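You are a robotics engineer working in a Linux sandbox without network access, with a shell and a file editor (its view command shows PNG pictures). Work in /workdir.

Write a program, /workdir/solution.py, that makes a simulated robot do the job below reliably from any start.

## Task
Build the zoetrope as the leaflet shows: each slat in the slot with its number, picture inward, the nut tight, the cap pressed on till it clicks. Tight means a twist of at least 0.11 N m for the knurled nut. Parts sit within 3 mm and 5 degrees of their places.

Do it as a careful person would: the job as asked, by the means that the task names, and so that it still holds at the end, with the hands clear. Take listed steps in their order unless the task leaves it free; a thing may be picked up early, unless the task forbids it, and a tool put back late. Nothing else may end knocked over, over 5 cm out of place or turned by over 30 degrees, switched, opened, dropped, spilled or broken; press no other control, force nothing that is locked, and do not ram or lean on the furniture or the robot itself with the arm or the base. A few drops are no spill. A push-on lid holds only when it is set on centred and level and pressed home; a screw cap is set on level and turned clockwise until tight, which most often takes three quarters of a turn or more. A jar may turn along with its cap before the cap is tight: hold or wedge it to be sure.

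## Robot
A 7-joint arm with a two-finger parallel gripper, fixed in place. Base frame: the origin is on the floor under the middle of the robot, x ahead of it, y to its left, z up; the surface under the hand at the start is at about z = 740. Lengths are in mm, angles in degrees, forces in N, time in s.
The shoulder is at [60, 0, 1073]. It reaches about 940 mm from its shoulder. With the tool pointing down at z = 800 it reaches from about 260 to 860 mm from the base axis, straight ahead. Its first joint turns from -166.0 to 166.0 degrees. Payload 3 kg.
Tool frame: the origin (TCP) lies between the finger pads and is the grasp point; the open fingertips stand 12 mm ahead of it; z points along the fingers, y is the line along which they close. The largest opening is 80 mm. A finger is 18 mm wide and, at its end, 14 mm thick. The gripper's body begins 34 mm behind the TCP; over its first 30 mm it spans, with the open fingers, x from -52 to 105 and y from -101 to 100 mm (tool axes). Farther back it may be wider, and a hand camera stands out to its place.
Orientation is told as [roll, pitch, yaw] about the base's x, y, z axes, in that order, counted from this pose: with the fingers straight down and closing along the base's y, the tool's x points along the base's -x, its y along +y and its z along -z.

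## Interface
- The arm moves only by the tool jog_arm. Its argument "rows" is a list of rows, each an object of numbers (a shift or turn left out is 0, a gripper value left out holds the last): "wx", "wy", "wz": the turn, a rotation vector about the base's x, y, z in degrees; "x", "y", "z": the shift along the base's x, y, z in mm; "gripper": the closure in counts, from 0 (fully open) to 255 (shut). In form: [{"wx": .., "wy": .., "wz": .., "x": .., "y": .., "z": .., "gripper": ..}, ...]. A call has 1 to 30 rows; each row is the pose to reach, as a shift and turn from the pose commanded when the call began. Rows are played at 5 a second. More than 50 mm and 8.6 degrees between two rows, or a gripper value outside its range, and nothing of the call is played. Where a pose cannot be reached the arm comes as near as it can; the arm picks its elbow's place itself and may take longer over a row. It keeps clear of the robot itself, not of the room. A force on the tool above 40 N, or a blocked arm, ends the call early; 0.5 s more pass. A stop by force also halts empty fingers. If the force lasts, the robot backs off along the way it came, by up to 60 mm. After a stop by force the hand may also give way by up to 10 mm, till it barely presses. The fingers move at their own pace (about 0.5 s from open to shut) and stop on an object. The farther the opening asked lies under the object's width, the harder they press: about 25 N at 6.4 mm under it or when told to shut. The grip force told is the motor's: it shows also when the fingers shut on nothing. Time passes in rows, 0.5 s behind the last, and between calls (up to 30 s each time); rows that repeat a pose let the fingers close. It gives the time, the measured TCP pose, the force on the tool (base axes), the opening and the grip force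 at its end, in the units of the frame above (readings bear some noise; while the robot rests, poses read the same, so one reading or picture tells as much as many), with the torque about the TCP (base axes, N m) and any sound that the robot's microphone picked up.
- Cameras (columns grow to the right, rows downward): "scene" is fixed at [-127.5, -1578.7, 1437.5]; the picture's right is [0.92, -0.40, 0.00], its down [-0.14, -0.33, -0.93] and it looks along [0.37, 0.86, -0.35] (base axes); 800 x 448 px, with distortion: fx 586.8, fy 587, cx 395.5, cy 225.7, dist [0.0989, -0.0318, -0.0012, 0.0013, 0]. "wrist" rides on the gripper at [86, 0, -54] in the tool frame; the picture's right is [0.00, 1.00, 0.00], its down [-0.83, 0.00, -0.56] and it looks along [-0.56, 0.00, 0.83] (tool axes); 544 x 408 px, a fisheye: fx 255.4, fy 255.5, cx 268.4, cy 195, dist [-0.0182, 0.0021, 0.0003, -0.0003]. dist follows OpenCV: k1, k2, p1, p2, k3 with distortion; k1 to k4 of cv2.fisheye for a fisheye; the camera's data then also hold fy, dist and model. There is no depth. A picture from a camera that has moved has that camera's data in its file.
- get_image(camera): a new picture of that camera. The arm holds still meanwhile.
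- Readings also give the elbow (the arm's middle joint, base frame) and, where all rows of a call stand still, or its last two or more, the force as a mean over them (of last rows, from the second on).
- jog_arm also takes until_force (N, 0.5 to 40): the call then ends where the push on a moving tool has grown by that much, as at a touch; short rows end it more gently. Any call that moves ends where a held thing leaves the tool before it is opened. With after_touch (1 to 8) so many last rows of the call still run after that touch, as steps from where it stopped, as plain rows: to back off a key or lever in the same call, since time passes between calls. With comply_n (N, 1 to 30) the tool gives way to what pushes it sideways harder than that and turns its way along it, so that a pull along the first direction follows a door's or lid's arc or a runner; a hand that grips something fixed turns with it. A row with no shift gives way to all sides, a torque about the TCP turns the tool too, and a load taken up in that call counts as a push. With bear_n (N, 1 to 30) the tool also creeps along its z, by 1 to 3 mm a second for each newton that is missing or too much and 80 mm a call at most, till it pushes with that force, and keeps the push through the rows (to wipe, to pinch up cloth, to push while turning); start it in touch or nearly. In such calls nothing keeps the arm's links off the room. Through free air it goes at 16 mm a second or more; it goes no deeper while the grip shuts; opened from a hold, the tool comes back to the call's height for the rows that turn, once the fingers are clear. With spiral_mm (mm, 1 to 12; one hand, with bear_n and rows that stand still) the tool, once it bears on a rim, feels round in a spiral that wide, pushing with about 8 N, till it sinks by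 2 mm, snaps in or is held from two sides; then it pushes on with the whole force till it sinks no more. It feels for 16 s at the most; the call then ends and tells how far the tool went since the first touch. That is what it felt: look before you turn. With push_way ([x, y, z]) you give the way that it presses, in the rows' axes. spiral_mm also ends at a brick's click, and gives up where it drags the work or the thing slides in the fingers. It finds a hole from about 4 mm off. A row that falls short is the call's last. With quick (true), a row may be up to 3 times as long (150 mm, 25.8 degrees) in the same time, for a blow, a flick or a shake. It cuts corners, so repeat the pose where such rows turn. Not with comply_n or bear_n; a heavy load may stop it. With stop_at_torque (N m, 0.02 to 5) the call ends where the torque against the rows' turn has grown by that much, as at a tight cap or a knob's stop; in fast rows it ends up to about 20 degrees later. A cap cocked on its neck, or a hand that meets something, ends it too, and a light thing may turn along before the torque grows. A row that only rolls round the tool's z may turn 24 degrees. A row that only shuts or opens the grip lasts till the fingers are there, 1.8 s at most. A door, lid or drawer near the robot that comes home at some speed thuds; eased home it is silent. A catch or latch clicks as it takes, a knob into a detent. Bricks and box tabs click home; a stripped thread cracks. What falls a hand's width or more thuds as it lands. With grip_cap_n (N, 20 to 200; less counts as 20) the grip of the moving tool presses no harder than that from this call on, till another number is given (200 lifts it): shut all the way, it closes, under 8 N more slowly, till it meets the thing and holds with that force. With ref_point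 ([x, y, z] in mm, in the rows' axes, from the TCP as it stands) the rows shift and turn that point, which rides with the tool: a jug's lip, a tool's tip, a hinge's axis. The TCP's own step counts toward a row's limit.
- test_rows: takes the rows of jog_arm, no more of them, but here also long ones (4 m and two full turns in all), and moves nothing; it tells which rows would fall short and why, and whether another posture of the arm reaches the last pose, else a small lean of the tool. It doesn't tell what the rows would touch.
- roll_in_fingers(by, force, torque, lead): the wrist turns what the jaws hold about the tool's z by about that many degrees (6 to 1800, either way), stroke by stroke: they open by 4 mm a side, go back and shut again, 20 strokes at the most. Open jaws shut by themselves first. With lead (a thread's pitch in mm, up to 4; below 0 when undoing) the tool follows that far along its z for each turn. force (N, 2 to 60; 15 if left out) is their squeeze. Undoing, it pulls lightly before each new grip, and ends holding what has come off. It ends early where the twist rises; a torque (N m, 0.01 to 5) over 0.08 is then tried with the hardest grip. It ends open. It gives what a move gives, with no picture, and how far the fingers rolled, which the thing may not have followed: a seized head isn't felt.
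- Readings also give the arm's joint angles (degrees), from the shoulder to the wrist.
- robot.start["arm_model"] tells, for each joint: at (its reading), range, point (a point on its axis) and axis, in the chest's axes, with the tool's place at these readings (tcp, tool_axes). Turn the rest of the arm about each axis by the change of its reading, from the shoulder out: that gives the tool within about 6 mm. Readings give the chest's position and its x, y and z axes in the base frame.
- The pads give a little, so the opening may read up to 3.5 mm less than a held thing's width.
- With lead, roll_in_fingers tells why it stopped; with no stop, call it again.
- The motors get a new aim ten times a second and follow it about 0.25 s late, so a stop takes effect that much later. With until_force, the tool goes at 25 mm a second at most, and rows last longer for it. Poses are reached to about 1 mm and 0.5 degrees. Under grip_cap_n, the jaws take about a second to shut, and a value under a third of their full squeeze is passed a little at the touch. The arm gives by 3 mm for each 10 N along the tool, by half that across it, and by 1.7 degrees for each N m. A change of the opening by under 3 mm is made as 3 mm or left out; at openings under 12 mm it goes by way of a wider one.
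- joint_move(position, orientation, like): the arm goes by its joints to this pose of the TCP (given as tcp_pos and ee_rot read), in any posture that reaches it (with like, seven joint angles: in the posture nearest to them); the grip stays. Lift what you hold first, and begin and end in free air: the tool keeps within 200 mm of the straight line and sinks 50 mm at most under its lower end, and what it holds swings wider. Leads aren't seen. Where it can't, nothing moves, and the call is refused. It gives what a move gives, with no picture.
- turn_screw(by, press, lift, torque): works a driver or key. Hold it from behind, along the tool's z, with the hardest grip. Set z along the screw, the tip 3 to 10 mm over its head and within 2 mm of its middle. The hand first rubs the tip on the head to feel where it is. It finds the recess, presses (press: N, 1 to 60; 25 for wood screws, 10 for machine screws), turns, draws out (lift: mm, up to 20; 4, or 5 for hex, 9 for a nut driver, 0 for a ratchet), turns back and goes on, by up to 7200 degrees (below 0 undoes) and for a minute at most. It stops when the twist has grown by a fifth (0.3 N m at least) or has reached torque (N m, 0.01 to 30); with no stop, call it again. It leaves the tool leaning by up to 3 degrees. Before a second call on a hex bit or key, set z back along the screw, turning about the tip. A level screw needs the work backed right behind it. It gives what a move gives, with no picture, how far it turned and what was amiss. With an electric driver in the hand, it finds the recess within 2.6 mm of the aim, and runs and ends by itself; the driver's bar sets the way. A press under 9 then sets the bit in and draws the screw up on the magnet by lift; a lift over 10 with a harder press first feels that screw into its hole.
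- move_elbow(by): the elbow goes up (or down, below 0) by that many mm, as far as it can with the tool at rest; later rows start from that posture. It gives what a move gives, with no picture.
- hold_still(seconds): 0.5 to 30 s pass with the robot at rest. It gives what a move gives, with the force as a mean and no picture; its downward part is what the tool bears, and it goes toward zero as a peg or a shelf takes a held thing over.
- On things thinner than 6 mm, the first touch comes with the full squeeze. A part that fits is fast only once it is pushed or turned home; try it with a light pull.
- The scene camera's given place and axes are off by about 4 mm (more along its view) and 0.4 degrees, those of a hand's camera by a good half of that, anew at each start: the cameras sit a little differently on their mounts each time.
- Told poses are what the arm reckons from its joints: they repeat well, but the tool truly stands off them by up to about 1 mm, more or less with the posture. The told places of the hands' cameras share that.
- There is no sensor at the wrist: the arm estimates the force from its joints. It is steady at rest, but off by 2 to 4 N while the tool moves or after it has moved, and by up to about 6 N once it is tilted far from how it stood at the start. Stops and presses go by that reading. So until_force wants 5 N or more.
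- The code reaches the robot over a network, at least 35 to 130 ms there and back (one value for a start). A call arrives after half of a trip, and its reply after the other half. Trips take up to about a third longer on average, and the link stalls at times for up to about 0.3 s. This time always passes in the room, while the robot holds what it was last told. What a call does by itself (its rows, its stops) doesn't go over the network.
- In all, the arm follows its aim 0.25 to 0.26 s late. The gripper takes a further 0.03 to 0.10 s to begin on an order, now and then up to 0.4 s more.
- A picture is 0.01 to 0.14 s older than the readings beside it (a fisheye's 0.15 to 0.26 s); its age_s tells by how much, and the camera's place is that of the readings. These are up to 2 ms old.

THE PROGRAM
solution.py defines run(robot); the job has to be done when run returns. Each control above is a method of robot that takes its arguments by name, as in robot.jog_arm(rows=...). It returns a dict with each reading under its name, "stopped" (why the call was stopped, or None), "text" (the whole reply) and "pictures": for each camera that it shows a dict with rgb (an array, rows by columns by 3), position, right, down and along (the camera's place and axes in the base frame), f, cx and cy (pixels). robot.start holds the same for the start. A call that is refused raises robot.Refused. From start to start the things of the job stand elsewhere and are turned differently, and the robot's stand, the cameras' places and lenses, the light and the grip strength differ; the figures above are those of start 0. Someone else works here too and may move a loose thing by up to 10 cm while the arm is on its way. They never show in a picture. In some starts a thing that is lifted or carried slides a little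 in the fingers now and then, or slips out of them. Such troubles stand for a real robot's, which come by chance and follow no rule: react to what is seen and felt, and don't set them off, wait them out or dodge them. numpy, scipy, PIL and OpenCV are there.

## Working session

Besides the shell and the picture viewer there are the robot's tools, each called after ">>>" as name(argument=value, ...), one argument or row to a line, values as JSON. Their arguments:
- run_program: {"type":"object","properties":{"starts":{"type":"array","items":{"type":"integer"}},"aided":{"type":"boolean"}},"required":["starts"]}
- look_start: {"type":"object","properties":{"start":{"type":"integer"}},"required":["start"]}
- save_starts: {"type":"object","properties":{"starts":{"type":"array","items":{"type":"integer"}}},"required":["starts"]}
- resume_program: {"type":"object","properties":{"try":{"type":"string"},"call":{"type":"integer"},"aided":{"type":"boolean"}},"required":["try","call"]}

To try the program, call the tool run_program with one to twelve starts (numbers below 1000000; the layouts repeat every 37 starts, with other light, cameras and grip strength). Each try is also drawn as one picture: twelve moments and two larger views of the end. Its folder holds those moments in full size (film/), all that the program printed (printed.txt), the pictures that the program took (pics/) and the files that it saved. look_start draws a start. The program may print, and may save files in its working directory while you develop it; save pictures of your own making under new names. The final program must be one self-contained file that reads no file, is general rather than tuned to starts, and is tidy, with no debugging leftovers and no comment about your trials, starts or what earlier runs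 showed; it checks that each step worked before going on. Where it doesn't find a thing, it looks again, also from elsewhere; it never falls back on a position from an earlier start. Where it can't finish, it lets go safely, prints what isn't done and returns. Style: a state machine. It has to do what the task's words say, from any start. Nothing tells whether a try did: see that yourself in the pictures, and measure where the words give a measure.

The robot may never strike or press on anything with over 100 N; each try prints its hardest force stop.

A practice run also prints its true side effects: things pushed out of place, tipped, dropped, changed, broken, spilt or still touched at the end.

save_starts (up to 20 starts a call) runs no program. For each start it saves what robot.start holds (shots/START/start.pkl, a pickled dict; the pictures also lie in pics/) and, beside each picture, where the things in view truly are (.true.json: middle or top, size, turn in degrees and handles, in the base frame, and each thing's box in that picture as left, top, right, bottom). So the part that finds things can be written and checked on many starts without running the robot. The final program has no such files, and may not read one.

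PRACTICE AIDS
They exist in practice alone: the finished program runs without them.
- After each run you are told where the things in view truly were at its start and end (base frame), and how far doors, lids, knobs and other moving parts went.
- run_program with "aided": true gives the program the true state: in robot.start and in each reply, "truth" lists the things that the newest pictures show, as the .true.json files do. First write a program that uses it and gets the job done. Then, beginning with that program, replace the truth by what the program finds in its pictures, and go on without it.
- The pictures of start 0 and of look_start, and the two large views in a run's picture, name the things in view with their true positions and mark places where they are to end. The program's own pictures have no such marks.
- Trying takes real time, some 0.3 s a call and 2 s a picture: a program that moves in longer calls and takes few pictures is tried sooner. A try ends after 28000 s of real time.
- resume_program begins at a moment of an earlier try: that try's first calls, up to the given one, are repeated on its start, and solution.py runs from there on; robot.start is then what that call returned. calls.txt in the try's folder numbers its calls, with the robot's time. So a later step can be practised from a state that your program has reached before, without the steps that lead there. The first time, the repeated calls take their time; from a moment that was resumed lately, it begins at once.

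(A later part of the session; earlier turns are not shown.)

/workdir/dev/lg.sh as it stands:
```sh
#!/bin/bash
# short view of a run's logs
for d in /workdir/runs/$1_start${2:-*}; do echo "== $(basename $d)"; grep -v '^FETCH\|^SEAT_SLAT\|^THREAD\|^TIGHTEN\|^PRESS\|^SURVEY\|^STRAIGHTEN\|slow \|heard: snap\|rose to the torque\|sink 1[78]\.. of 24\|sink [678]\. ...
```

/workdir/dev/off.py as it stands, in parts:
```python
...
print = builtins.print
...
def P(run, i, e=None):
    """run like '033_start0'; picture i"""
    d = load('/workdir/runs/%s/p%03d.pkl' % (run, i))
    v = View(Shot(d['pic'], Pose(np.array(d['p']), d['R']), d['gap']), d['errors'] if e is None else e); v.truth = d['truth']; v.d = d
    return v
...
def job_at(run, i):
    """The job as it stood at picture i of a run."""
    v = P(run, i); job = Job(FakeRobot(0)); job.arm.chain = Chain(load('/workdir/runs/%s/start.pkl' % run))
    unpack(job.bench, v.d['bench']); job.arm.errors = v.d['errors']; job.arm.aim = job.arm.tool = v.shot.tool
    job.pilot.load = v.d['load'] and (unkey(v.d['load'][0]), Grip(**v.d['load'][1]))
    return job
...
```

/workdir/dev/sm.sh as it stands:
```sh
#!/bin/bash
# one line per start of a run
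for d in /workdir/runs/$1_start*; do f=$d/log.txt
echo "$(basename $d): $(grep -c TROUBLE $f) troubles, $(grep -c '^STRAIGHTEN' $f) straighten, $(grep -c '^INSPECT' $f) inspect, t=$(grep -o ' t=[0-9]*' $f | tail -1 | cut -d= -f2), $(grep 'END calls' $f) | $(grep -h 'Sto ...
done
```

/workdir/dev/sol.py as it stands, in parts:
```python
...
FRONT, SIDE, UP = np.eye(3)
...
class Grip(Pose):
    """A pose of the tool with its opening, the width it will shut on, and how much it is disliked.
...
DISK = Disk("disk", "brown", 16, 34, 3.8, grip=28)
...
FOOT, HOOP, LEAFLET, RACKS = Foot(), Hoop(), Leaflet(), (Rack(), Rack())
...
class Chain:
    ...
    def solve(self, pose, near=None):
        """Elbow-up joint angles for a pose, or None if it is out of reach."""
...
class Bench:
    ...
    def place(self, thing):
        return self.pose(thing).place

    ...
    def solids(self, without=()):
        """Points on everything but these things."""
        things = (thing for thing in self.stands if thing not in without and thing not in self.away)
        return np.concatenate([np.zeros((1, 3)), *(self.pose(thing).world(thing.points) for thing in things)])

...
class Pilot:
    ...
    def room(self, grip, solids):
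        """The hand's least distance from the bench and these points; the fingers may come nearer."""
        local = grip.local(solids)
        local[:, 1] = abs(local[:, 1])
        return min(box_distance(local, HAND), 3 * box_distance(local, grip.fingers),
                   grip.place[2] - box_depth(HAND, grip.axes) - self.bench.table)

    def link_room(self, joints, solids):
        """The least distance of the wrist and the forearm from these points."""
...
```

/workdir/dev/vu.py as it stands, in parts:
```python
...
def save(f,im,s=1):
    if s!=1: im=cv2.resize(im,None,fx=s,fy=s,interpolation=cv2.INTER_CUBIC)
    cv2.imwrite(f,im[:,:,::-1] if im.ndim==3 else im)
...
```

```bash
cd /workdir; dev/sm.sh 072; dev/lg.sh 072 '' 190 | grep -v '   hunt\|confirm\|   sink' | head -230
```

```text
072_start246: 8 troubles, 3 straighten, 1 inspect, t=1750, END calls 1105 done 19 | Built: the hoop is 1.0 mm from its place, and the slats lean by up to 0.5 degrees. |    hoop [ 0.6 -0.   0.8] tilt 0.1 share 0.81 | maxlean 0.5
072_start247: 4 troubles, 2 straighten, 1 inspect, t=1314, END calls 827 done 19 | Built: the hoop is 0.6 mm from its place, and the slats lean by up to 0.8 degrees. |    hoop [-0.2  0.   0.5] tilt 0.4 share 0.79 | maxlean 0.8
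072_start248: 5 troubles, 4 straighten, 1 inspect, t=1463, END calls 915 done 19 | Built: the hoop is 0.7 mm from its place, and the slats lean by up to 0.5 degrees. |    hoop [-0.2 -0.3  0.6] tilt 0.3 share 0.96 | maxlean 0.5
072_start249: 4 troubles, 3 straighten, 1 inspect, t=1202, END calls 767 done 19 | Built: the hoop is 1.0 mm from its place, and the slats lean by up to 0.9 degrees. |    hoop [-0.6 -0.8  0.1] tilt 0.2 share 0.93 | maxlean 0.9
072_start250: 7 troubles, 4 straighten, 1 inspect, t=1620, END calls 1003 done 19 | Built: the hoop is 1.1 mm from its place, and the slats lean by up to 1.2 degrees. |    hoop [-0.1 -1.1 -0.1] tilt 0.1 share 0.92 | maxlean 1.2
072_start251: 6 troubles, 4 straighten, 1 inspect, t=1401, END calls 893 done 19 | Built: the hoop is 0.2 mm from its place, and the slats lean by up to 0.8 degrees. |    hoop [-0.  -0.1  0.2] tilt 0.5 share 0.83 | maxlean 0.8
072_start252: 7 troubles, 3 straighten, 1 inspect, t=1451, END calls 883 done 19 | Built: the hoop is 1.0 mm from its place, and the slats lean by up to 0.5 degrees. |    hoop [ 0.9 -0.3  0.3] tilt 0.2 share 0.86 | maxlean 0.5
072_start253: 5 troubles, 3 straighten, 1 inspect, t=1286, END calls 824 done 19 | Built: the hoop is 0.6 mm from its place, and the slats lean by up to 0.5 degrees. |    hoop [-0.6 -0.   0.2] tilt 0.4 share 0.89 | maxlean 0.5
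072_start254: 5 troubles, 3 straighten, 1 inspect, t=1482, END calls 909 done 19 | Built: the hoop is 1.3 mm from its place, and the slats lean by up to 0.5 degrees. |    hoop [1.1 0.1 0.7] tilt 0.3 share 0.85 | maxlean 0.5
072_start255: 10 troubles, 0 straighten, 0 inspect, t=1740, END calls 1054 done 17 | Stopped, as the slat 7 is not to be found. Not done: slat 7, hoop |  | maxlean 
== 072_start246
SHIFT_RACK nut t=184 p=29 c=130
SHIFT_RACK nut t=212 p=30 c=145
SET_DOWN nut t=251 p=32 c=172
   down at [ 581. -379.  758.] tool tilt 30 thing tilt 0
SET_DOWN cap t=279 p=33 c=191
   down at [823. 196. 756.] tool tilt 0 thing tilt 0
  TROUBLE the cap is not where it was
SEARCH cap t=572 p=43 c=298
   FOUND cap None [823. 196. 749.] tilt 0
The cap has clicked.
  TROUBLE the slat 3 is not where it was
SEARCH slat 3 t=762 p=64 c=441
   FOUND slat 3 rack [ 711. -379.  794.] tilt 0 true tilt 4 err [ 1. -0. -0.]
   ! 681 jog_arm t=1106 [634.9, 27.0, 1014.2] 17.0  ['heard: thud'] 0.6 
  TROUBLE DROPPED slat 10 at r=131 -> [('r=180', [596.0, 69.0, 742.0], 90)]
SEARCH slat 10 t=1116 p=96 c=688
   FOUND slat 10 None [596.  69. 742.] tilt 90 true tilt 90 err [ 0. -0.  0.]
   held [0. 0. 0.] turn 0.0 [405. 127. 955.] tilt 56 true tilt 56 err [ 0.  0. -0.]
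  TROUBLE the slat 10 does not go in
   held [ 2.8  0.4 -5. ] turn 5.0 [405. 127. 956.] tilt 61 true tilt 61 err [1. 1. 0.]
SET_DOWN slat 10 t=1258 p=110 c=776
   down at [506. 142. 756.] tool tilt 29 thing tilt 90
  TROUBLE the slat 10 is not where it was
SEARCH slat 10 t=1269 p=110 c=783
   FOUND slat 10 None [484. 135. 742.] tilt 90 true tilt 90 err [-0.  0.  0.]
   held [0. 0. 0.] turn 0.0 [405. 127. 955.] tilt 56 true tilt 56 err [0. 0. 0.]
  TROUBLE the slat 10 does not go in
   held [ 3.   0.2 -5.6] turn 5.3 [404. 127. 956.] tilt 61 true tilt 60 err [ 0. -0. -1.]
SET_DOWN slat 10 t=1411 p=124 c=871
   down at [506. 142. 756.] tool tilt 29 thing tilt 90
  TROUBLE the slat 10 is not where it was
SEARCH slat 10 t=1423 p=124 c=878
   FOUND slat 10 None [484. 135. 742.] tilt 90 true tilt 90 err [0. 0. 0.]
   held [0. 0. 0.] turn 0.0 [406. 127. 955.] tilt 56 true tilt 56 err [ 1.  0. -0.]
   hoop [ 0.6 -0.   0.8] tilt 0.1 share 0.81
Built: the hoop is 1.0 mm from its place, and the slats lean by up to 0.5 degrees.
END calls 1105 done 19
   leans [ 0.   0.1  0.2  0.2  0.   0.2  0.  -0.1 -0.1 -0.2 -0.5 -0.2] p 159
== 072_start247
The cap has clicked.
   ! 438 jog_arm t=730 [397.4, 260.4, 1013.8] 17.0  ['heard: thud'] -0.6 
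  TROUBLE DROPPED slat 7 at r=126 -> [('r=155', [406.0, 340.0, 742.0], 90)]
SEARCH slat 7 t=738 p=61 c=444
   FOUND slat 7 None [406. 340. 742.] tilt 90 true tilt 90 err [-0. -0.  0.]
DRAG slat 7 t=785 p=70 c=474
  TROUBLE the slat 7 is not where it was
SEARCH slat 7 t=802 p=70 c=481
   FOUND slat 7 None [378. 339. 742.] tilt 90 true tilt 90 err [-0. -0.  0.]
SET_DOWN slat 7 t=877 p=80 c=523
   down at [283. 502. 756.] tool tilt 18 thing tilt 90
  TROUBLE the slat 7 is not where it was
SEARCH slat 7 t=890 p=80 c=531
   FOUND slat 7 None [252. 484. 742.] tilt 90 true tilt 90 err [ 0. -0.  0.]
   held [0. 0. 0.] turn 0.0 [ 71. 454. 955.] tilt 56 true tilt 56 err [-0.  0.  0.]
   hoop [-0.2  0.   0.5] tilt 0.4 share 0.79
Built: the hoop is 0.6 mm from its place, and the slats lean by up to 0.8 degrees.
END calls 827 done 19
   leans [ 0.2  0.2  0.5  0.5  0.5  0.5  0.5  0.2 -0.8 -0.2 -0.1 -0.5] p 119
== 072_start248
The cap has clicked.
   ! 435 jog_arm t=727 [389.7, 396.3, 1014.7] 17.1  ['heard: thud'] -0.5 
  TROUBLE DROPPED slat 7 at r=115 -> [('r=161', [349.0, 437.0, 742.0], 90)]
SEARCH slat 7 t=736 p=61 c=441
   FOUND slat 7 None [349. 438. 742.] tilt 90 true tilt 90 err [-0.  1.  0.]
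DRAG slat 7 t=782 p=70 c=471
  TROUBLE the slat 7 is not where it was
SEARCH slat 7 t=804 p=70 c=480
   FOUND slat 7 None [343. 428. 742.] tilt 90 true tilt 90 err [-0.  2.  0.]
DRAG slat 7 t=855 p=79 c=510
  TROUBLE the slat 7 is not where it was
SEARCH slat 7 t=877 p=79 c=519
   FOUND slat 7 None [335. 414. 742.] tilt 90 true tilt 90 err [0. 2. 0.]
DRAG slat 7 t=927 p=88 c=549
  TROUBLE the slat 7 is not where it was
SEARCH slat 7 t=950 p=88 c=558
   FOUND slat 7 None [291. 387. 742.] tilt 90 true tilt 90 err [0. 2. 0.]
   held [0. 0. 0.] turn 0.0 [ 50. 420. 960.] tilt 48 true tilt 48 err [0. 1. 0.]
   hoop [-0.2 -0.3  0.6] tilt 0.3 share 0.96
Built: the hoop is 0.7 mm from its place, and the slats lean by up to 0.5 degrees.
END calls 915 done 19
   leans [ 0.2  0.  -0.2  0.1 -0.2  0.  -0.2 -0.5 -0.2 -0.5  0.  -0.5] p 131
== 072_start249
SET_DOWN nut t=193 p=29 c=133
   down at [775. 295. 754.] tool tilt 0 thing tilt 0
The cap has clicked.
   ! 346 jog_arm t=610 [261.3, 447.1, 1014.3] 17.1  ['heard: thud'] 2.2 
  TROUBLE DROPPED slat 3 at r=118 -> []
SEARCH slat 3 t=618 p=50 c=352
   FOUND slat 3 None [262. 447. 788.] tilt 0 true tilt 0 err [-0. -0.  0.]
   ! 419 jog_arm t=719 [284.6, 667.0, 932.2] 0.0 stopped in row 3: the held thing left the tool [] 1.5 
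  TROUBLE a move ended early: stopped in row 3: the held thing left the tool
SEARCH slat 4 t=724 p=62 c=422
   FOUND slat 4 rack [284. 667. 794.] tilt 0 true tilt 0 err [ 0. -1.  0.]
   hoop [-0.6 -0.8  0.1] tilt 0.2 share 0.93
Built: the hoop is 1.0 mm from its place, and the slats lean by up to 0.9 degrees.
END calls 767 done 19
   leans [-0.8 -0.8 -0.5 -0.5 -0.2  0.  -0.2 -0.8 -0.5 -0.8 -0.8 -0.9] p 109
== 072_start250
   ! 91 jog_arm t=129 [400.5, 308.3, 919.2] 0.0 stopped in row 5: the held thing left the tool ['heard: thud'] 0.3 
  TROUBLE a move ended early: stopped in row 5: the held thing left the tool
SEARCH column t=133 p=23 c=93
   FOUND column None [407. 308. 757.] tilt 0 true tilt 0 err [ 0. -0. -1.]
   ! 234 jog_arm t=357 [301.1, -515.0, 851.6] 0.0 stopped in row 3: the held thing left the tool [] -0.5 
  TROUBLE a move ended early: stopped in row 3: the held thing left the tool
SEARCH nut t=362 p=45 c=237
   FOUND nut None [ 290. -475.  746.] tilt 180
SET_DOWN nut t=446 p=54 c=284
   down at [ 340. -472.  761.] tool tilt 54 thing tilt 102
  TROUBLE the nut is not where it was
SEARCH nut t=462 p=54 c=292
   FOUND nut None [ 337. -461.  746.] tilt 0
The cap has clicked.
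   ! 620 jog_arm t=1043 [410.4, -224.8, 1013.7] 17.0  ['heard: thud'] -0.6 
  TROUBLE DROPPED slat 8 at r=126 -> [('r=220', [462.0, -311.0, 742.0], 90)]
SEARCH slat 8 t=1052 p=93 c=626
   FOUND slat 8 None [ 461. -311.  742.] tilt 90 true tilt 90 err [-1.  0. -0.]
   held [0. 0. 0.] turn 0.0 [301. 154. 955.] tilt 56 true tilt 56 err [-0.  0. -0.]
   hoop [-0.1 -1.1 -0.1] tilt 0.1 share 0.92
Built: the hoop is 1.1 mm from its place, and the slats lean by up to 1.2 degrees.
END calls 1003 done 19
   leans [-1.2 -1.2 -1.  -0.8 -0.3 -0.2 -0.5 -0.5 -0.5 -0.8 -0.9 -1.2] p 138
== 072_start251
SHIFT_RACK column t=90 p=22 c=78
  TROUBLE the column is not where it was
SEARCH column t=163 p=26 c=118
  TROUBLE the cap does not go in
The cap has clicked.
  TROUBLE the slat 5 is not where it was
SEARCH slat 5 t=737 p=60 c=426
   FOUND slat 5 rack [384. 597. 794.] tilt 0 true tilt 4 err [ 3.  4. -0.]
   ! 499 jog_arm t=845 [478.5, 419.2, 1013.3] 17.2  ['heard: thud'] 0.7 
  TROUBLE DROPPED slat 6 at r=128 -> [('r=126', [462.0, 359.0, 742.0], 90)]
SEARCH slat 6 t=853 p=74 c=505
   FOUND slat 6 None [462. 359. 742.] tilt 90 true tilt 90 err [-0. -0.  0.]
DRAG slat 6 t=898 p=83 c=535
  TROUBLE the slat 6 is not where it was
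SEARCH slat 6 t=920 p=83 c=542
   FOUND slat 6 None [472. 347. 742.] tilt 90 true tilt 90 err [-0.  0.  0.]
   held [0. 0. 0.] turn 0.0 [120. 501. 960.] tilt 48 true tilt 48 err [-0.  0.  1.]
   hoop [-0.  -0.1  0.2] tilt 0.5 share 0.83
Built: the hoop is 0.2 mm from its place, and the slats lean by up to 0.8 degrees.
END calls 893 done 19
   leans [-0.1  0.2  0.2  0.5  0.5  0.6  0.4  0.2  0.2 -0.2 -0.8 -0.3] p 129
== 072_start252
The cap has clicked.
   ! 384 jog_arm t=670 [412.4, 444.9, 964.1] 0.0 stopped in row 5: the held thing left the tool [] -0.2 
  TROUBLE a move ended early: stopped in row 5: the held thing left the tool
SEARCH slat 5 t=674 p=54 c=387
   FOUND slat 5 None [342. 420. 751.] tilt 102 true tilt 101 err [ 1.  0. -2.]
DRAG slat 5 t=724 p=63 c=417
  TROUBLE the slat 5 is not where it was
SEARCH slat 5 t=748 p=63 c=427
   FOUND slat 5 None [313. 423. 741.] tilt 90 true tilt 90 err [ 0.  0. -1.]
DRAG slat 5 t=798 p=72 c=457
  TROUBLE the slat 5 is not where it was
SEARCH slat 5 t=822 p=72 c=465
   FOUND slat 5 None [286. 424. 741.] tilt 90 true tilt 90 err [-0.  1. -1.]
   held [0. 0. 0.] turn 0.0 [111. 335. 959.] tilt 48 true tilt 48 err [ 0.  1. -1.]
  TROUBLE the slat 9 is not where it was
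SEARCH slat 9 t=1054 p=97 c=621
   FOUND slat 9 None [372. 489. 794.] tilt 11 true tilt 11 err [ 0.  1. -3.]
  TROUBLE DROPPED slat 9 at r=88 -> []
SEARCH slat 9 t=1141 p=107 c=670
   FOUND slat 9 disk [279. 291. 861.] tilt 0 true tilt 0 err [ 1.  1. -1.]
   hoop [ 0.9 -0.3  0.3] tilt 0.2 share 0.86
Built: the hoop is 1.0 mm from its place, and the slats lean by up to 0.5 degrees.
END calls 883 done 19
   leans [ 0.2  0.2  0.2  0.2  0.   0.2  0.   0.  -0.5 -0.5 -0.5 -0.5] p 136
== 072_start253
   ! 135 jog_arm t=190 [189.8, 400.8, 897.8] 0.0 stopped in row 5: the held thing left the tool [] 0.5 
  TROUBLE a move ended early: stopped in row 5: the held thing left the tool
SEARCH disk t=195 p=29 c=138
The cap has clicked.
   ! 364 jog_arm t=640 [296.6, 346.5, 1013.5] 17.0  ['heard: thud'] 1.7 
  TROUBLE DROPPED slat 3 at r=133 -> [('r=185', [309.0, 427.0, 742.0], 90)]
SEARCH slat 3 t=648 p=54 c=370
   FOUND slat 3 None [309. 427. 742.] tilt 90 true tilt 90 err [ 0.  0. -0.]
SET_DOWN slat 3 t=718 p=64 c=412
   down at [262. 458. 753.] tool tilt 1 thing tilt 90
  TROUBLE the slat 3 is not where it was
SEARCH slat 3 t=730 p=64 c=420
   FOUND slat 3 None [244. 428. 742.] tilt 90 true tilt 90 err [ 0.  1. -0.]
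   held [0. 0. 0.] turn 0.0 [114. 322. 955.] tilt 56 true tilt 56 err [-0.  1.  0.]
   hoop [-0.6 -0.   0.2] tilt 0.4 share 0.89
Built: the hoop is 0.6 mm from its place, and the slats lean by up to 0.5 degrees.
END calls 824 done 19
   leans [ 0.5  0.2  0.   0.5  0.   0.2  0.   0.2  0.  -0.2 -0.2  0.1] p 117
== 072_start254
   ! 247 jog_arm t=498 [529.3, 321.9, 899.5] 0.0 stopped in row 3: the force on the tool passed its limit at 40 N (the readings are from after the stop) [] 3.5 
  TROUBLE the cap does not click
The cap has clicked.
SHIFT_RACK slat 6 t=524 p=42 c=270
   ! 491 jog_arm t=838 [654.0, 362.0, 1014.1] 17.0  ['heard: thud'] 0.4 
  TROUBLE DROPPED slat 8 at r=133 -> [('r=184', [703.0, 374.0, 742.0], 90)]
SEARCH slat 8 t=846 p=66 c=497
   FOUND slat 8 None [703. 374. 742.] tilt 90 true tilt 90 err [0. 0. 0.]
DRAG slat 8 t=896 p=75 c=527
MAKE_ROOM slat 8 t=896 p=75 c=527
  TROUBLE the slat 8 is not where it was
SEARCH slat 8 t=939 p=78 c=553
   FOUND slat 8 None [703. 374. 742.] tilt 90 true tilt 90 err [0. 0. 0.]
SET_DOWN slat 8 t=1014 p=88 c=595
   down at [367. 444. 755.] tool tilt 18 thing tilt 90
  TROUBLE the slat 8 is not where it was
SEARCH slat 8 t=1028 p=88 c=603
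   FOUND slat 8 None [367. 461. 742.] tilt 90 true tilt 90 err [-1.  1.  0.]
   held [0. 0. 0.] turn 0.0 [258. 401. 955.] tilt 56 true tilt 56 err [ 0.  0. -0.]
   hoop [1.1 0.1 0.7] tilt 0.3 share 0.85
Built: the hoop is 1.3 mm from its place, and the slats lean by up to 0.5 degrees.
END calls 909 done 19
   leans [-0.1 -0.5 -0.5 -0.2  0.   0.2  0.1  0.2  0.  -0.5 -0.5 -0.5] p 129
== 072_start255
The cap has clicked.
   ! 442 jog_arm t=730 [270.7, 417.7, 1013.7] 16.9  ['heard: thud'] 0.0 
  TROUBLE DROPPED slat 7 at r=127 -> [('r=152', [300.0, 466.0, 742.0], 90)]
SEARCH slat 7 t=739 p=61 c=448
   FOUND slat 7 None [300. 466. 742.] tilt 90 true tilt 90 err [ 0.  0. -0.]
SET_DOWN slat 7 t=806 p=71 c=491
   down at [250. 526. 755.] tool tilt 22 thing tilt 90
  TROUBLE the slat 7 is not where it was
SEARCH slat 7 t=818 p=71 c=499
   FOUND slat 7 None [238. 506. 742.] tilt 90 true tilt 90 err [-0.  0. -0.]
   held [0. 0. 0.] turn 0.0 [130. 457. 954.] tilt 56 true tilt 56 err [ 0.  1. -1.]
   ! 551 jog_arm t=901 [312.8, 248.8, 921.6] 39.7 stopped in row 3: the force on the tool passed its limit at 42 N (the readings are from after the stop) [] 5.7 
  TROUBLE a move ended early: stopped in row 3: the force on the tool passed its limit at 42 N (the readings are from after the stop)
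   held [-2.4  0.1  3.6] turn 4.0 [130. 457. 954.] tilt 52 true tilt 56 err [ 0.  1. -1.]
  TROUBLE the slat 7 does not go in
   held [0. 0. 0.] turn 0.0 [130. 457. 957.] tilt 52 true tilt 66 err [ 0. -1.  0.]
  TROUBLE the slat 7 is not where it was
```

```bash
cd /workdir; sed -n '/DROPPED/,$p' runs/072_start255/log.txt | grep -v 'slow\|confirm' | cut -c1-200 | head -90
```

```text
  TROUBLE DROPPED slat 7 at r=127 -> [('r=152', [300.0, 466.0, 742.0], 90)]
RECOVER slat 7 t=735 p=61 c=446
  TROUBLE DROPPED slat 7 at r=127 -> [('r=152', [300.0, 466.0, 742.0], 90)]
SEARCH slat 7 t=739 p=61 c=448
   hunt p65 0.92 0.92 0.25 0.17 0.16 0.14 -0.07 [300. 466. 741.] tilt 91 true tilt 90 err [ 0.  0. -1.]
   hunt p70 0.90 0.90 0.90 0.90 [300. 466. 742.] tilt 90 true tilt 90 err [ 0.  0. -0.]
   FOUND slat 7 None [300. 466. 742.] tilt 90 true tilt 90 err [ 0.  0. -0.]
FETCH slat 7 t=783 p=70 c=478
   grip slat 7 tilt 22 cost 73 w 41 False
SEAT_SLAT slat 7 t=806 p=71 c=491
SET_DOWN slat 7 t=806 p=71 c=491
   down at [250. 526. 755.] tool tilt 22 thing tilt 90
FETCH slat 7 t=818 p=71 c=499
  TROUBLE the slat 7 is not where it was
SEARCH slat 7 t=818 p=71 c=499
   hunt p75 0.99 0.99 0.99 0.35 0.24 0.19 0.10 [238. 506. 742.] tilt 91 true tilt 90 err [-0.  0. -0.]
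   hunt p80 0.98 0.98 0.97 0.97 [238. 506. 742.] tilt 90 true tilt 90 err [-0.  0. -0.]
   FOUND slat 7 None [238. 506. 742.] tilt 90 true tilt 90 err [-0.  0. -0.]
FETCH slat 7 t=865 p=80 c=529
   grip slat 7 tilt 34 cost 85 w 41 False
SEAT_SLAT slat 7 t=887 p=81 c=541
   HAND slat 7 p 81 off [ 0.6  0.1 -0.5] tilt 56 gap 39.7
   held [0. 0. 0.] turn 0.0 [130. 457. 954.] tilt 56 true tilt 56 err [ 0.  1. -1.]
   ! 551 jog_arm t=901 [312.8, 248.8, 921.6] 39.7 stopped in row 3: the force on the tool passed its limit at 42 N (the readings are from after the stop); the commanded pose is now the measured one []
  TROUBLE a move ended early: stopped in row 3: the force on the tool passed its limit at 42 N (the readings are from after the stop); the commanded pose is now the measured one
RECOVER slat 7 t=901 p=83 c=551
SEAT_SLAT slat 7 t=904 p=83 c=553
   HAND slat 7 p 83 off [ 0.4  0.3 -0.6] tilt 56 gap 39.7
   held [-2.4  0.1  3.6] turn 4.0 [130. 457. 954.] tilt 52 true tilt 56 err [ 0.  1. -1.]
   HAND slat 7 p 84 off [ 0.6  0.  -0.8] tilt 4 gap 39.7
   HAND slat 7 p 85 off [ 0.4 -0.6 -1.3] tilt 4 gap 39.7
   sink -2.4 of 5.5 [310.2 250.8 822.1] [0.0, -0.2, 1.8]
   sink -2.2 of 5.5 [308.5 248.  822.1] [0.3, -0.3, 2.3]
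   sink -2.3 of 5.5 [310.8 251.7 822.1] [0.0, -0.6, 2.6]
   sink -1.7 of 5.5 [309.7 249.8 822.1] [0.1, 0.1, 1.3]
   sink -2.1 of 5.5 [311.4 252.6 822.1] [0.0, 0.1, 2.7]
   sink -1.9 of 5.5 [309.1 248.9 822.1] [1.3, 0.3, 2.5]
   sink -1.5 of 5.5 [312.  253.6 822.1] [-1.2, -1.4, 3.0]
   sink -1.5 of 5.5 [309.  251.6 822.1] [0.2, -0.1, 1.0]
   sink -1.0 of 5.5 [311.5 250.  822.1] [0.4, 1.1, 3.0]
  TROUBLE the slat 7 does not go in
RECOVER slat 7 t=967 p=86 c=594
SEAT_SLAT slat 7 t=970 p=86 c=596
   HAND slat 7 p 86 off [-1.1  0.3  0.1] tilt 66 gap 39.7
   held [0. 0. 0.] turn 0.0 [130. 457. 957.] tilt 52 true tilt 66 err [ 0. -1.  0.]
   HAND slat 7 p 87 off [-0.8  0.2  0.6] tilt 14 gap 39.7
   HAND slat 7 p 88 off [-0.8 -0.2  1.4] tilt 14 gap 39.7
  TROUBLE the slat 7 is not where it was
SEARCH slat 7 t=1022 p=93 c=627
   hunt p97 0.36 0.20 0.19 0.18 0.11 0.11 0.00 [290. 241. 800.] tilt 134 true tilt 22 err [ 4.  8. 15.]
   hunt p102 0.36 0.35 0.33 0.31 [288. 239. 788.] tilt 149 true tilt 22 err [2. 6. 3.]
   hunt p107 0.36 0.35 0.34 0.30 [288. 239. 788.] tilt 150 true tilt 22 err [2. 6. 3.]
   hunt p111 0.25 0.19 0.17 0.13 0.13 0.10 0.08 [292. 243. 805.] tilt 120 true tilt 22 err [ 6. 10. 20.]
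   hunt p116 0.23 0.20 0.14 0.13 [332. 252. 813.] tilt 88 true tilt 22 err [46. 19. 28.]
   hunt p121 0.31 0.29 0.16 0.13 [299. 279. 813.] tilt 87 true tilt 22 err [13. 46. 28.]
   hunt p128 0.19 0.14 0.11 0.11 0.07 0.06 0.04 [346. 250. 816.] tilt 97 true tilt 4 err [-17.   9. -46.]
   hunt p135 0.16 0.11 0.09 0.08 0.06 0.06 0.05 [356. 252. 816.] tilt 90 true tilt 4 err [ -7.  11. -46.]
  TROUBLE the slat 7 is not to be found
POSTPONE slat 7 t=1252 p=135 c=760
FETCH slat 8 t=1252 p=135 c=760
SEAT_SLAT slat 8 t=1300 p=136 c=774
FETCH slat 9 t=1321 p=138 c=787
SEAT_SLAT slat 9 t=1336 p=139 c=801
FETCH slat 10 t=1356 p=141 c=814
SEAT_SLAT slat 10 t=1372 p=142 c=828
FETCH slat 11 t=1391 p=144 c=843
SEAT_SLAT slat 11 t=1408 p=145 c=857
FETCH slat 12 t=1426 p=147 c=870
SEAT_SLAT slat 12 t=1441 p=148 c=884
FETCH slat 7 t=1458 p=150 c=897
  TROUBLE the slat 7 is not where it was
SEARCH slat 7 t=1458 p=150 c=897
   hunt p154 0.28 0.20 0.18 0.18 0.17 0.14 0.14 [289. 337. 826.] tilt 100 true tilt 0 err [ 19.  17. -36.]
   hunt p159 0.13 0.10 0.08 0.07 [288. 336. 827.] tilt 97 true tilt 0 err [ 18.  16. -35.]
   hunt p164 0.26 0.19 0.13 0.11 [342. 254. 816.] tilt 87 true tilt 4 err [-21.  13. -46.]
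   hunt p168 0.18 0.15 0.15 0.12 0.11 0.08 0.04 [289. 349. 818.] tilt 90 true tilt 0 err [ 10. -15. -44.]
   hunt p175 0.18 0.18 0.11 0.11 0.06 0.04 0.04 [319. 247. 867.] tilt 178 true tilt 4 err [-44.   6.   5.]
   hunt p180 0.25 0.22 0.20 0.17 [319. 247. 867.] tilt 178 true tilt 4 err [-44.   6.   5.]
   hunt p187 0.38 0.10 0.10 0.10 0.08 0.07 0.04 [289. 240. 795.] tilt 149 true tilt 22 err [ 3.  7. 10.]
   hunt p192 0.38 0.35 0.32 0.31 [288. 237. 788.] tilt 31 true tilt 22 err [2. 4. 3.]
   hunt p197 0.35 0.34 0.34 0.30 [287. 238. 787.] tilt 30 true tilt 22 err [1. 5. 2.]
  TROUBLE the slat 7 is not to be found
POSTPONE slat 7 t=1740 p=197 c=1052
  TROUBLE the slat 7 is not to be found
GIVE_UP slat 7 t=1740 p=197 c=1052
Stopped, as the slat 7 is not to be found. Not done: slat 7, hoop
END calls 1054 done 17
```

```bash
cd /workdir; sed -n '/DROPPED/,$p' runs/072_start246/log.txt | grep -v 'slow\|confirm\|hunt' | cut -c1-200 | head -90; sed -n '/def measure_held/,/^    def /p' src/78_scout.py; sed -n '/^class Slat/,/^class /p' src/15_kit.py
```

```text
  TROUBLE DROPPED slat 10 at r=131 -> [('r=180', [596.0, 69.0, 742.0], 90)]
RECOVER slat 10 t=1111 p=96 c=685
  TROUBLE DROPPED slat 10 at r=131 -> [('r=180', [596.0, 69.0, 742.0], 90)]
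SEARCH slat 10 t=1116 p=96 c=688
   FOUND slat 10 None [596.  69. 742.] tilt 90 true tilt 90 err [ 0. -0.  0.]
FETCH slat 10 t=1164 p=105 c=718
   grip slat 10 tilt 34 cost 63 w 41 False
SEAT_SLAT slat 10 t=1184 p=106 c=730
   HAND slat 10 p 106 off [ 0.4  0.1 -0.4] tilt 56 gap 39.7
   held [0. 0. 0.] turn 0.0 [405. 127. 955.] tilt 56 true tilt 56 err [ 0.  0. -0.]
   sink -0.4 of 10.0 [ 721.  -328.4  758.8] [4.1, -1.4, 0.1]
   sink -0.4 of 10.0 [ 724.3 -328.8  758.8] [3.5, -2.0, -1.3]
   sink -0.5 of 10.0 [ 719.9 -328.3  758.8] [1.1, 1.9, 0.5]
   sink -0.6 of 10.0 [ 722.1 -328.6  758.8] [3.8, 0.4, -0.6]
   sink -0.6 of 10.0 [ 718.9 -328.2  758.8] [2.1, -1.2, -0.7]
   sink -0.2 of 10.0 [ 723.2 -328.7  758.8] [2.6, -0.4, -0.6]
   sink -0.2 of 10.0 [ 717.8 -328.1  758.8] [3.8, -1.0, -1.4]
   sink -0.5 of 10.0 [ 720.9 -329.9  758.8] [1.9, 1.1, 0.1]
   sink -0.3 of 10.0 [ 721.2 -327.   758.8] [1.7, 0.3, -0.1]
  TROUBLE the slat 10 does not go in
RECOVER slat 10 t=1247 p=109 c=769
SEAT_SLAT slat 10 t=1250 p=109 c=771
   HAND slat 10 p 109 off [ 1.5 -0.3 -1.4] tilt 61 gap 39.7
   held [ 2.8  0.4 -5. ] turn 5.0 [405. 127. 956.] tilt 61 true tilt 61 err [1. 1. 0.]
SET_DOWN slat 10 t=1258 p=110 c=776
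   down at [506. 142. 756.] tool tilt 29 thing tilt 90
FETCH slat 10 t=1269 p=110 c=783
  TROUBLE the slat 10 is not where it was
SEARCH slat 10 t=1269 p=110 c=783
   FOUND slat 10 None [484. 135. 742.] tilt 90 true tilt 90 err [-0.  0.  0.]
FETCH slat 10 t=1317 p=119 c=813
   grip slat 10 tilt 34 cost 65 w 41 False
SEAT_SLAT slat 10 t=1338 p=120 c=825
   HAND slat 10 p 120 off [ 0.3 -0.3  0.1] tilt 56 gap 39.7
   held [0. 0. 0.] turn 0.0 [405. 127. 955.] tilt 56 true tilt 56 err [0. 0. 0.]
   sink -0.2 of 10.0 [ 721.  -328.4  758.8] [3.3, 0.8, 0.9]
   sink -0.3 of 10.0 [ 724.3 -328.8  758.8] [4.5, 0.4, -0.2]
   sink -0.1 of 10.0 [ 719.9 -328.3  758.8] [2.0, 0.0, 0.2]
   sink 0.1 of 10.0 [ 722.1 -328.6  758.8] [2.6, 0.4, -1.3]
   sink -0.2 of 10.0 [ 718.9 -328.2  758.8] [3.0, 0.1, 0.8]
   sink -0.1 of 10.0 [ 723.2 -328.7  758.8] [1.9, -0.2, -2.2]
   sink 0.0 of 10.0 [ 717.8 -328.1  758.8] [2.2, 1.5, 0.4]
   sink -0.1 of 10.0 [ 720.9 -329.9  758.8] [3.1, -1.3, 0.3]
   sink 0.0 of 10.0 [ 721.2 -327.   758.8] [2.1, 1.7, 1.8]
  TROUBLE the slat 10 does not go in
RECOVER slat 10 t=1400 p=123 c=864
SEAT_SLAT slat 10 t=1404 p=123 c=866
   HAND slat 10 p 123 off [ 1.   0.4 -2.3] tilt 60 gap 39.7
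   held [ 3.   0.2 -5.6] turn 5.3 [404. 127. 956.] tilt 61 true tilt 60 err [ 0. -0. -1.]
SET_DOWN slat 10 t=1411 p=124 c=871
   down at [506. 142. 756.] tool tilt 29 thing tilt 90
FETCH slat 10 t=1423 p=124 c=878
  TROUBLE the slat 10 is not where it was
SEARCH slat 10 t=1423 p=124 c=878
   FOUND slat 10 None [484. 135. 742.] tilt 90 true tilt 90 err [0. 0. 0.]
FETCH slat 10 t=1470 p=133 c=908
   grip slat 10 tilt 34 cost 65 w 41 False
SEAT_SLAT slat 10 t=1493 p=134 c=920
   HAND slat 10 p 134 off [ 0.6 -0.  -0.1] tilt 56 gap 39.7
   held [0. 0. 0.] turn 0.0 [406. 127. 955.] tilt 56 true tilt 56 err [ 1.  0. -0.]
   sink -0.7 of 10.0 [ 721.  -328.4  758.8] [0.9, 1.8, 0.6]
   leans [4.2 4.2 4.1 0.2 0.  0.2 0.  0.  0.1] p 139
FETCH slat 10 t=1538 p=139 c=948
SEAT_SLAT slat 10 t=1556 p=140 c=961
FETCH slat 11 t=1577 p=142 c=976
SEAT_SLAT slat 11 t=1592 p=143 c=990
FETCH slat 12 t=1612 p=145 c=1005
   grip slat 12 tilt 16 cost 33 w 5 True
SEAT_SLAT slat 12 t=1629 p=146 c=1019
   HAND slat 12 p 146 off [72.4 10.1 95.8] tilt 0 gap 5.1
   HAND slat 12 p 147 off [48.3 10.9 11.4] tilt 0 gap 5.1
STRAIGHTEN hoop t=1646 p=148 c=1032
   leans [ 0.2  4.2  4.2  0.2  0.2  0.2  0.5  0.2  0.1 -0.2 -0.5 -0.5] p 150
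STRAIGHTEN hoop t=1680 p=150 c=1053
   leans [-0.2  0.1 -3.8  0.  -0.2 -0.2 -0.2  0.   0.  -0.5 -0.8 -1. ] p 152
STRAIGHTEN hoop t=1703 p=152 c=1067
   leans [ 0.   0.1  0.2  0.2  0.  -0.2  0.   0.   0.  -0.2 -0.5 -0.5] p 154
FETCH hoop t=1718 p=154 c=1075
SEAT_HOOP hoop t=1733 p=155 c=1085
INSPECT None t=1750 p=157 c=1097
   leans [ 0.   0.1  0.2  0.2  0.   0.2  0.  -0.1 -0.1 -0.2 -0.5 -0.2] p 159
   hoop [ 0.6 -0.   0.8] tilt 0.1 share 0.81
Built: the hoop is 1.0 mm from its place, and the slats lean by up to 0.5 degrees.
END calls 1105 done 19
    def measure_held(self, spin, least=0.0):
        """Corrects the grip on a slat by how it shows over bare bench, if its foot has slid or swung this far."""
        slat, grip = self.pilot.load
        view, = self.look_over(self.bench.free_spots[self.bench.clearances().argmax()], 0, (spin,))
        tool, outline = view.shot.tool, posed(slat.close_up, grip.holding(upright(0 * UP)))
        tries = [(0, 16)] if grip.true else product((0, 8, -8, 16, -16, 24, -24), (5, 12))
        fit = max((fit_outline([view], outline, tool.carry(Pose(0 * UP, turn(swing * SIDE))), BETWEEN_PADS, reach)
                   for swing, reach in tries), key=Fit.share)
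        seen = grip.holding(fit.pose)
        if fit.share() > 0.5 and np.linalg.norm(seen.place - grip.holding(tool).place) > least:
            self.pilot.load = slat, seen.relate(replace(grip, place=tool.place, axes=tool.axes))

    def measure_hoop(self, view):
class Slat(Thing):
    """A picture slat: black, with a white panel on its front that bears a ball of its own hue."""
    rests = (90 * SIDE, -90 * SIDE, 90 * FRONT, -90 * FRONT, 0 * UP)
    flips = (0 * UP, 180 * FRONT, 180 * SIDE, 180 * UP)
    rise = 110
    WIDTH, THICK, HEIGHT, PANEL_BOTTOM, PANEL_TOP = 41, 5, 96, 22, 65.5
    HUES = np.array([2, 16, 32, 50, 80, 127, 169, 194, 228, 268, 306, 341])
    points = lattice([-THICK / 2, THICK / 2], np.linspace(-WIDTH / 2, WIDTH / 2, 7), np.linspace(0, HEIGHT, 11))
    presses = np.r_[lattice(0, 0, [20, 48, 76]), lattice(0, [-15, 15], [6, 48, 90])]

    def __init__(self, number):
        self.number, self.name, self.hue = number, f"slat {number}", self.HUES[number - 1]
        self.ball = np.array([self.THICK / 2, 0, 32.5 + 21.7 * np.sin(np.pi * (number - 1) / 12)])

    @cached_property
    def skin(self):
        """Its front, its back with a small pale numeral near the foot, and its rims."""
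        x, y, across = self.THICK / 2, self.WIDTH / 2, [-16, -6, 6, 16]
        return join(patches(lattice(x, across, [4, 10, 92]), FRONT, 850),
                    patches(lattice(x, [-16, 16], [70, 77, 85]), FRONT, 500),
                    patches(lattice(x, [-14, 14], [26, 35, 44, 53, 61]), FRONT, 900, paint=1),
                    patches(lattice(x, [-14, 0, 14], 17), FRONT, 300, paint=2),
                    patches(self.ball + lattice(0, [-4, 4], [-4, 4]), FRONT, 900, paint=2),
                    patches(lattice(-x, [-16, 16], np.arange(4, 93, 11)), -FRONT, 2200),
                    patches(lattice(-x, 0, [4, 48, 72, 92]), -FRONT, 1200),
                    patches(lattice(-x, [-2, 2], [21, 24, 27]), -FRONT, 300, paint=1),
                    *(patches(lattice(0, side * y, [4, 33, 63, 92]), side * SIDE, 300) for side in (1, -1)),
                    *(patches(lattice(0, [-16, 16], z), up * UP, 130) for z, up in ((0, -1), (self.HEIGHT, 1))))

    def outline(self, eye):
        """The edges of its box that part a face in sight from a hidden one."""
        half, pieces = np.array([self.THICK, self.WIDTH, self.HEIGHT]) / 2, []
        for along, count in enumerate((3, 7, 10)):
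            run, others = np.eye(3)[along], np.delete(np.eye(3), along, 0)
            for signs in product((1, -1), repeat=2):
                faces = signs * (others @ (eye - self.middle)) > others @ half
                points = self.middle + half * (signs @ others + np.linspace(-1, 1, count + 2)[1:-1, None] * run)
                pieces.append(line_edge(points, run, faces.sum() == 1))
        return join(*pieces)

    def close_up(self, eye):
        """Its outline from close by, where the panel's edges outshine the black ones beside them."""
        points, tangents, shows = self.outline(eye)
        x, in_front = self.THICK / 2, eye[0] > self.THICK
        outshone = in_front & (points[:, 2] > 12) & (points[:, 2] < self.PANEL_TOP + 2)
        return join((points, tangents, shows & ~outshone),
                    line_edge(lattice(x, [-18.7, 18.7], np.arange(25, 64, 6)), UP, in_front),
                    line_edge(lattice(x, np.arange(-16, 17, 4), self.PANEL_TOP - 0.3), SIDE, in_front))

    @classmethod
    def head(cls, eye):
        """The outline of its black head while it stands."""
        across, down, back = np.arange(-16, 17, 4), cls.HEIGHT - np.arange(3, 28, 4), -np.sign(eye[0]) * cls.THICK / 2
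        sides = (line_edge(lattice(back if side * eye[1] > cls.WIDTH / 2 else -back, side * cls.WIDTH / 2, down), UP)
                 for side in (1, -1))
        return join(line_edge(lattice(back, across, cls.HEIGHT), SIDE),
                    line_edge(lattice(cls.THICK / 2, across, cls.PANEL_TOP), SIDE, eye[0] > 30), *sides)

    @cached_property
    def grips(self):
        """By its faces, leaning in its plane; or, for when it has fallen, by its edges from the front or the back."""
        leans, depths = (0, 8, -8, 16, -16, 22, -22, 30, 38, 45, -45, -60, 89), ((8, 0), (4, 4), (-3, 60))
        faces = [Grip(np.array([0, off, self.HEIGHT - depth]), tool_axes(90 * side, lean), 22, self.THICK,
                      abs(lean) + 30 * (abs(lean) > 22) + abs(off) + cost, True)
                 for side, lean, off, (depth, cost) in product((1, -1), leans, (0, 10, -10), depths)]
        slants, heights = (-48, -56, -68, -89, 72, 89, -115), (68, 82, 90, 48, 28, 6)
        edges = [Grip(height * UP - 9 * tool_axes(yaw, lean)[:, 2], tool_axes(yaw, lean), self.WIDTH + 18, self.WIDTH,
                      60 + abs(height - 68) / 2 + abs(abs(lean) - 50) / 4)
                 for yaw, lean, height in product((0, 180), slants, heights)]
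        return faces + edges

    @cached_property
    def pinches(self):
        """Grips on its very top, which may lean across it, with the opening that just cages it."""
        poses = ((tool_axes(90 * side, 0, roll), np.radians(roll))
                 for side, roll in product((1, -1), (0, 10, -10, 20, -20, 28, -28)))
        return [Grip((self.HEIGHT - 3) * UP - 8 * axes[:, 2], axes, 24, 6.2 * np.cos(roll) + 6 * abs(np.sin(roll)),
                     2 * abs(np.degrees(roll))) for axes, roll in poses]


class Rack(Thing):
```

```bash
cd /workdir/dev; cat off.py | head -40; cat > t78.py <<'EOF'
from t18 import *
run='072_start255'
ims=[]
for i in (82,83,84,85,86,87):
    d=P(run,i); ims.append(d['pic']['rgb']); print(i,d['call'],d['p'].round(1),d['R'].round(2).tolist())
from PIL import Image
Image.fromarray(np.vstack([np.hstack(ims[:3]),np.hstack(ims[3:])])).save('/tmp/v.png')
EOF
OMP_NUM_THREADS=1 timeout 100 python t78.py; sed -n '545,556p' ../runs/072_start255/calls.txt | cut -c1-300
```

```text
import sys, os, builtins; sys.path.insert(0,'/workdir/dev')
os.chdir('/workdir/tmp')
exec(open('/workdir/dev/sol.py').read() + open('/workdir/dev/rec.py').read().split('def _rec_look')[0])
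print = builtins.print
from vu import load, save, mont, plane
import glob
np.set_printoptions(precision=2, suppress=True, linewidth=170)
def S(f):
    d = load(f); return Shot(d['pic'], Pose(np.array(d['p']), d['R']), d['gap'])
def draw(v, outline=None, fit=None, i=0, s=1.5, crop=None, pose=None, im=None):
    if im is None: im = cv2.resize(v.shot.picture['rgb'], None, fx=s, fy=s, interpolation=cv2.INTER_CUBIC)
    if outline is None: return im
    pose = pose or fit.pose
    pts, _, shows = outline(pose.local(v.origin))
    Q = (v.pixels(pose.world(pts)) + .5) * s - .5
    for p, a, g in zip(Q, fit.seen[i] if fit else shows, fit.met[i] if fit else shows):
        if a: cv2.circle(im, tuple(p.round().astype(int)), 1, (0, 255, 0) if g else (0, 0, 255), -1)
    if crop:
        c = Q.mean(0).astype(int); im = np.pad(im, ((crop, crop), (crop, crop), (0, 0)))[max(c[1], 0):c[1] + 2 * crop, max(c[0], 0):c[0] + 2 * crop]
    return im
def out(ims, cols, f='a'): save('/workdir/tmp/%s.png' % f, mont(ims, cols))
T = load('/workdir/data/T.pkl')
def true(s, n):
    k = [k for k in T[s] if n in k]
    return T[s][k[0]] if k else []
def surv(s):
    f = '/workdir/data/%d/cal.pkl' % s
    e, t = load(f) if os.path.exists(f) else (np.zeros(9), 740.0)
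    return [View(S(f), e) for f in ['/workdir/data/%d/s%d.pkl' % (s, k) for k in range(11)] if os.path.exists(f)], t
def P(run, i, e=None):
    """run like '033_start0'; picture i"""
    d = load('/workdir/runs/%s/p%03d.pkl' % (run, i))
    v = View(Shot(d['pic'], Pose(np.array(d['p']), d['R']), d['gap']), d['errors'] if e is None else e); v.truth = d['truth']; v.d = d
    return v
class FakeRobot:
    def __init__(self, s): self.start = load('/workdir/shots/%d/start.pkl' % (s % 37))
def job_at(run, i):
    """The job as it stood at picture i of a run."""
    v = P(run, i); job = Job(FakeRobot(0)); job.arm.chain = Chain(load('/workdir/runs/%s/start.pkl' % run))
    unpack(job.bench, v.d['bench']); job.arm.errors = v.d['errors']; job.arm.aim = job.arm.tool = v.shot.tool
545 892.1 s get_image
546 893.1 s jog_arm
547 897.6 s joint_move
548 898.6 s hold_still
549 898.7 s get_image
550 899.6 s joint_move
551 900.7 s jog_arm
552 902.7 s hold_still
553 903.9 s jog_arm
554 904.6 s jog_arm
555 909.1 s joint_move
556 909.9 s jog_armTraceback (most recent call last):
  File "/workdir/dev/t78.py", line 5, in <module>
    d=P(run,i); ims.append(d['pic']['rgb']); print(i,d['call'],d['p'].round(1),d['R'].round(2).tolist())
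                           ~^^^^^^^
TypeError: 'View' object is not subscriptable
```

View /tmp/v.png

```text
The path /tmp/v.png does not exist. Please provide a valid path.
```

```bash
cd /workdir/dev; cat > t78.py <<'EOF'
from t18 import *
run='072_start255'
ims=[]
for i in (82,83,84,85,86,87):
    d=P(run,i).d; ims.append(d['pic']['rgb']); print(i,d['call'],d['p'].round(1),d['R'].round(2).tolist(), [(t['centre'],t['tilt']) for t in d['truth'] if 'slat' in t['name'] and t.get('tilt',0)>1])
from PIL import Image
Image.fromarray(np.vstack([np.hstack(ims[:3]),np.hstack(ims[3:])])).save('/tmp/v.png')
job=job_at(run,82); b=job.bench; v=P(run,82); print(b.place(DISK), b.place(HOOP), b.place(LEAFLET))
j=job.arm.chain.solve(v.shot.tool); print(j)
for dz in (0,-20,-40,-60,-80):
    g=Grip(v.shot.tool.place+dz*UP,v.shot.tool.axes,41); j=job.arm.chain.solve(g); print(g.place, job.pilot.room(g,b.solids()), j is not None and (j, job.pilot.link_room(j,b.solids())))
EOF
OMP_NUM_THREADS=1 timeout 100 python t78.py
```

```text
82 549 [303.1 238.8 958.3] [[-0.3, -0.85, 0.44], [-0.48, 0.53, 0.7], [-0.83, -0.0, -0.56]] [([406.0, 403.0, 862.0], 5), ([439.0, 369.0, 861.0], 5), ([450.0, 322.0, 861.0], 5), ([401.0, 245.0, 861.0], 5)]
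83 558 [127.2 436.2 957.6] [[-0.15, -0.99, 0.0], [-0.99, 0.15, 0.01], [-0.01, 0.0, -1.0]] [([399.0, 400.0, 862.0], 4), ([431.0, 369.0, 861.0], 4), ([449.0, 327.0, 861.0], 5), ([405.0, 247.0, 861.0], 5), ([360.0, 240.0, 862.0], 4), ([130.0, 456.0, 955.0], 56)]
84 563 [302.1 237.1 960.2] [[-0.33, -0.85, 0.42], [-0.52, 0.53, 0.66], [-0.79, -0.0, -0.62]] [([399.0, 400.0, 862.0], 4), ([431.0, 369.0, 861.0], 4), ([449.0, 327.0, 861.0], 5), ([405.0, 247.0, 861.0], 5), ([360.0, 240.0, 862.0], 4), ([310.0, 250.0, 974.0], 4)]
85 567 [301.7 237.7 872.8] [[-0.33, -0.85, 0.42], [-0.52, 0.53, 0.66], [-0.79, -0.0, -0.62]] [([399.0, 400.0, 862.0], 4), ([431.0, 369.0, 861.0], 4), ([449.0, 327.0, 861.0], 5), ([405.0, 247.0, 861.0], 5), ([360.0, 240.0, 862.0], 4), ([310.0, 250.0, 887.0], 4)]
86 600 [127.1 436.3 961.1] [[-0.15, -0.99, 0.0], [-0.99, 0.15, 0.01], [-0.01, 0.0, -1.0]] [([396.0, 401.0, 862.0], 4), ([429.0, 373.0, 862.0], 4), ([449.0, 331.0, 861.0], 5), ([440.0, 285.0, 861.0], 5), ([409.0, 249.0, 861.0], 5), ([364.0, 241.0, 862.0], 4), ([130.0, 458.0, 957.0], 66)]
87 604 [302.2 237.4 959.9] [[-0.33, -0.85, 0.42], [-0.52, 0.53, 0.67], [-0.79, 0.0, -0.62]] [([396.0, 401.0, 862.0], 4), ([429.0, 373.0, 862.0], 4), ([449.0, 331.0, 861.0], 5), ([440.0, 285.0, 861.0], 5), ([409.0, 249.0, 861.0], 5), ([364.0, 241.0, 862.0], 4), ([311.0, 252.0, 974.0], 14)]
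[356.9  325.27 807.39] [530.35 184.15 739.38] [533.73 557.73 739.39]
[  46.1   -32.16    0.03  172.61  147.68   18.34 -155.78]
[303.1 238.8 958.3] 30.0 (array([  46.1 ,  -32.16,    0.03,  172.61,  147.68,   18.34, -155.78]), np.float64(331.44131985187107))
[303.1 238.8 938.3] 30.0 (array([  44.51,  -27.83,    0.01,  172.97,  150.62,   22.88, -160.3 ]), np.float64(313.56518573589767))
[303.1 238.8 918.3] 11.780055096144599 False
[303.1 238.8 898.3] 0.0 False
[303.1 238.8 878.3] 1.4675675248394722 (array([  40.76,  -12.76,   -0.  ,  172.89,  156.25,   37.11, -170.61]), np.float64(98.60984704011543))
```

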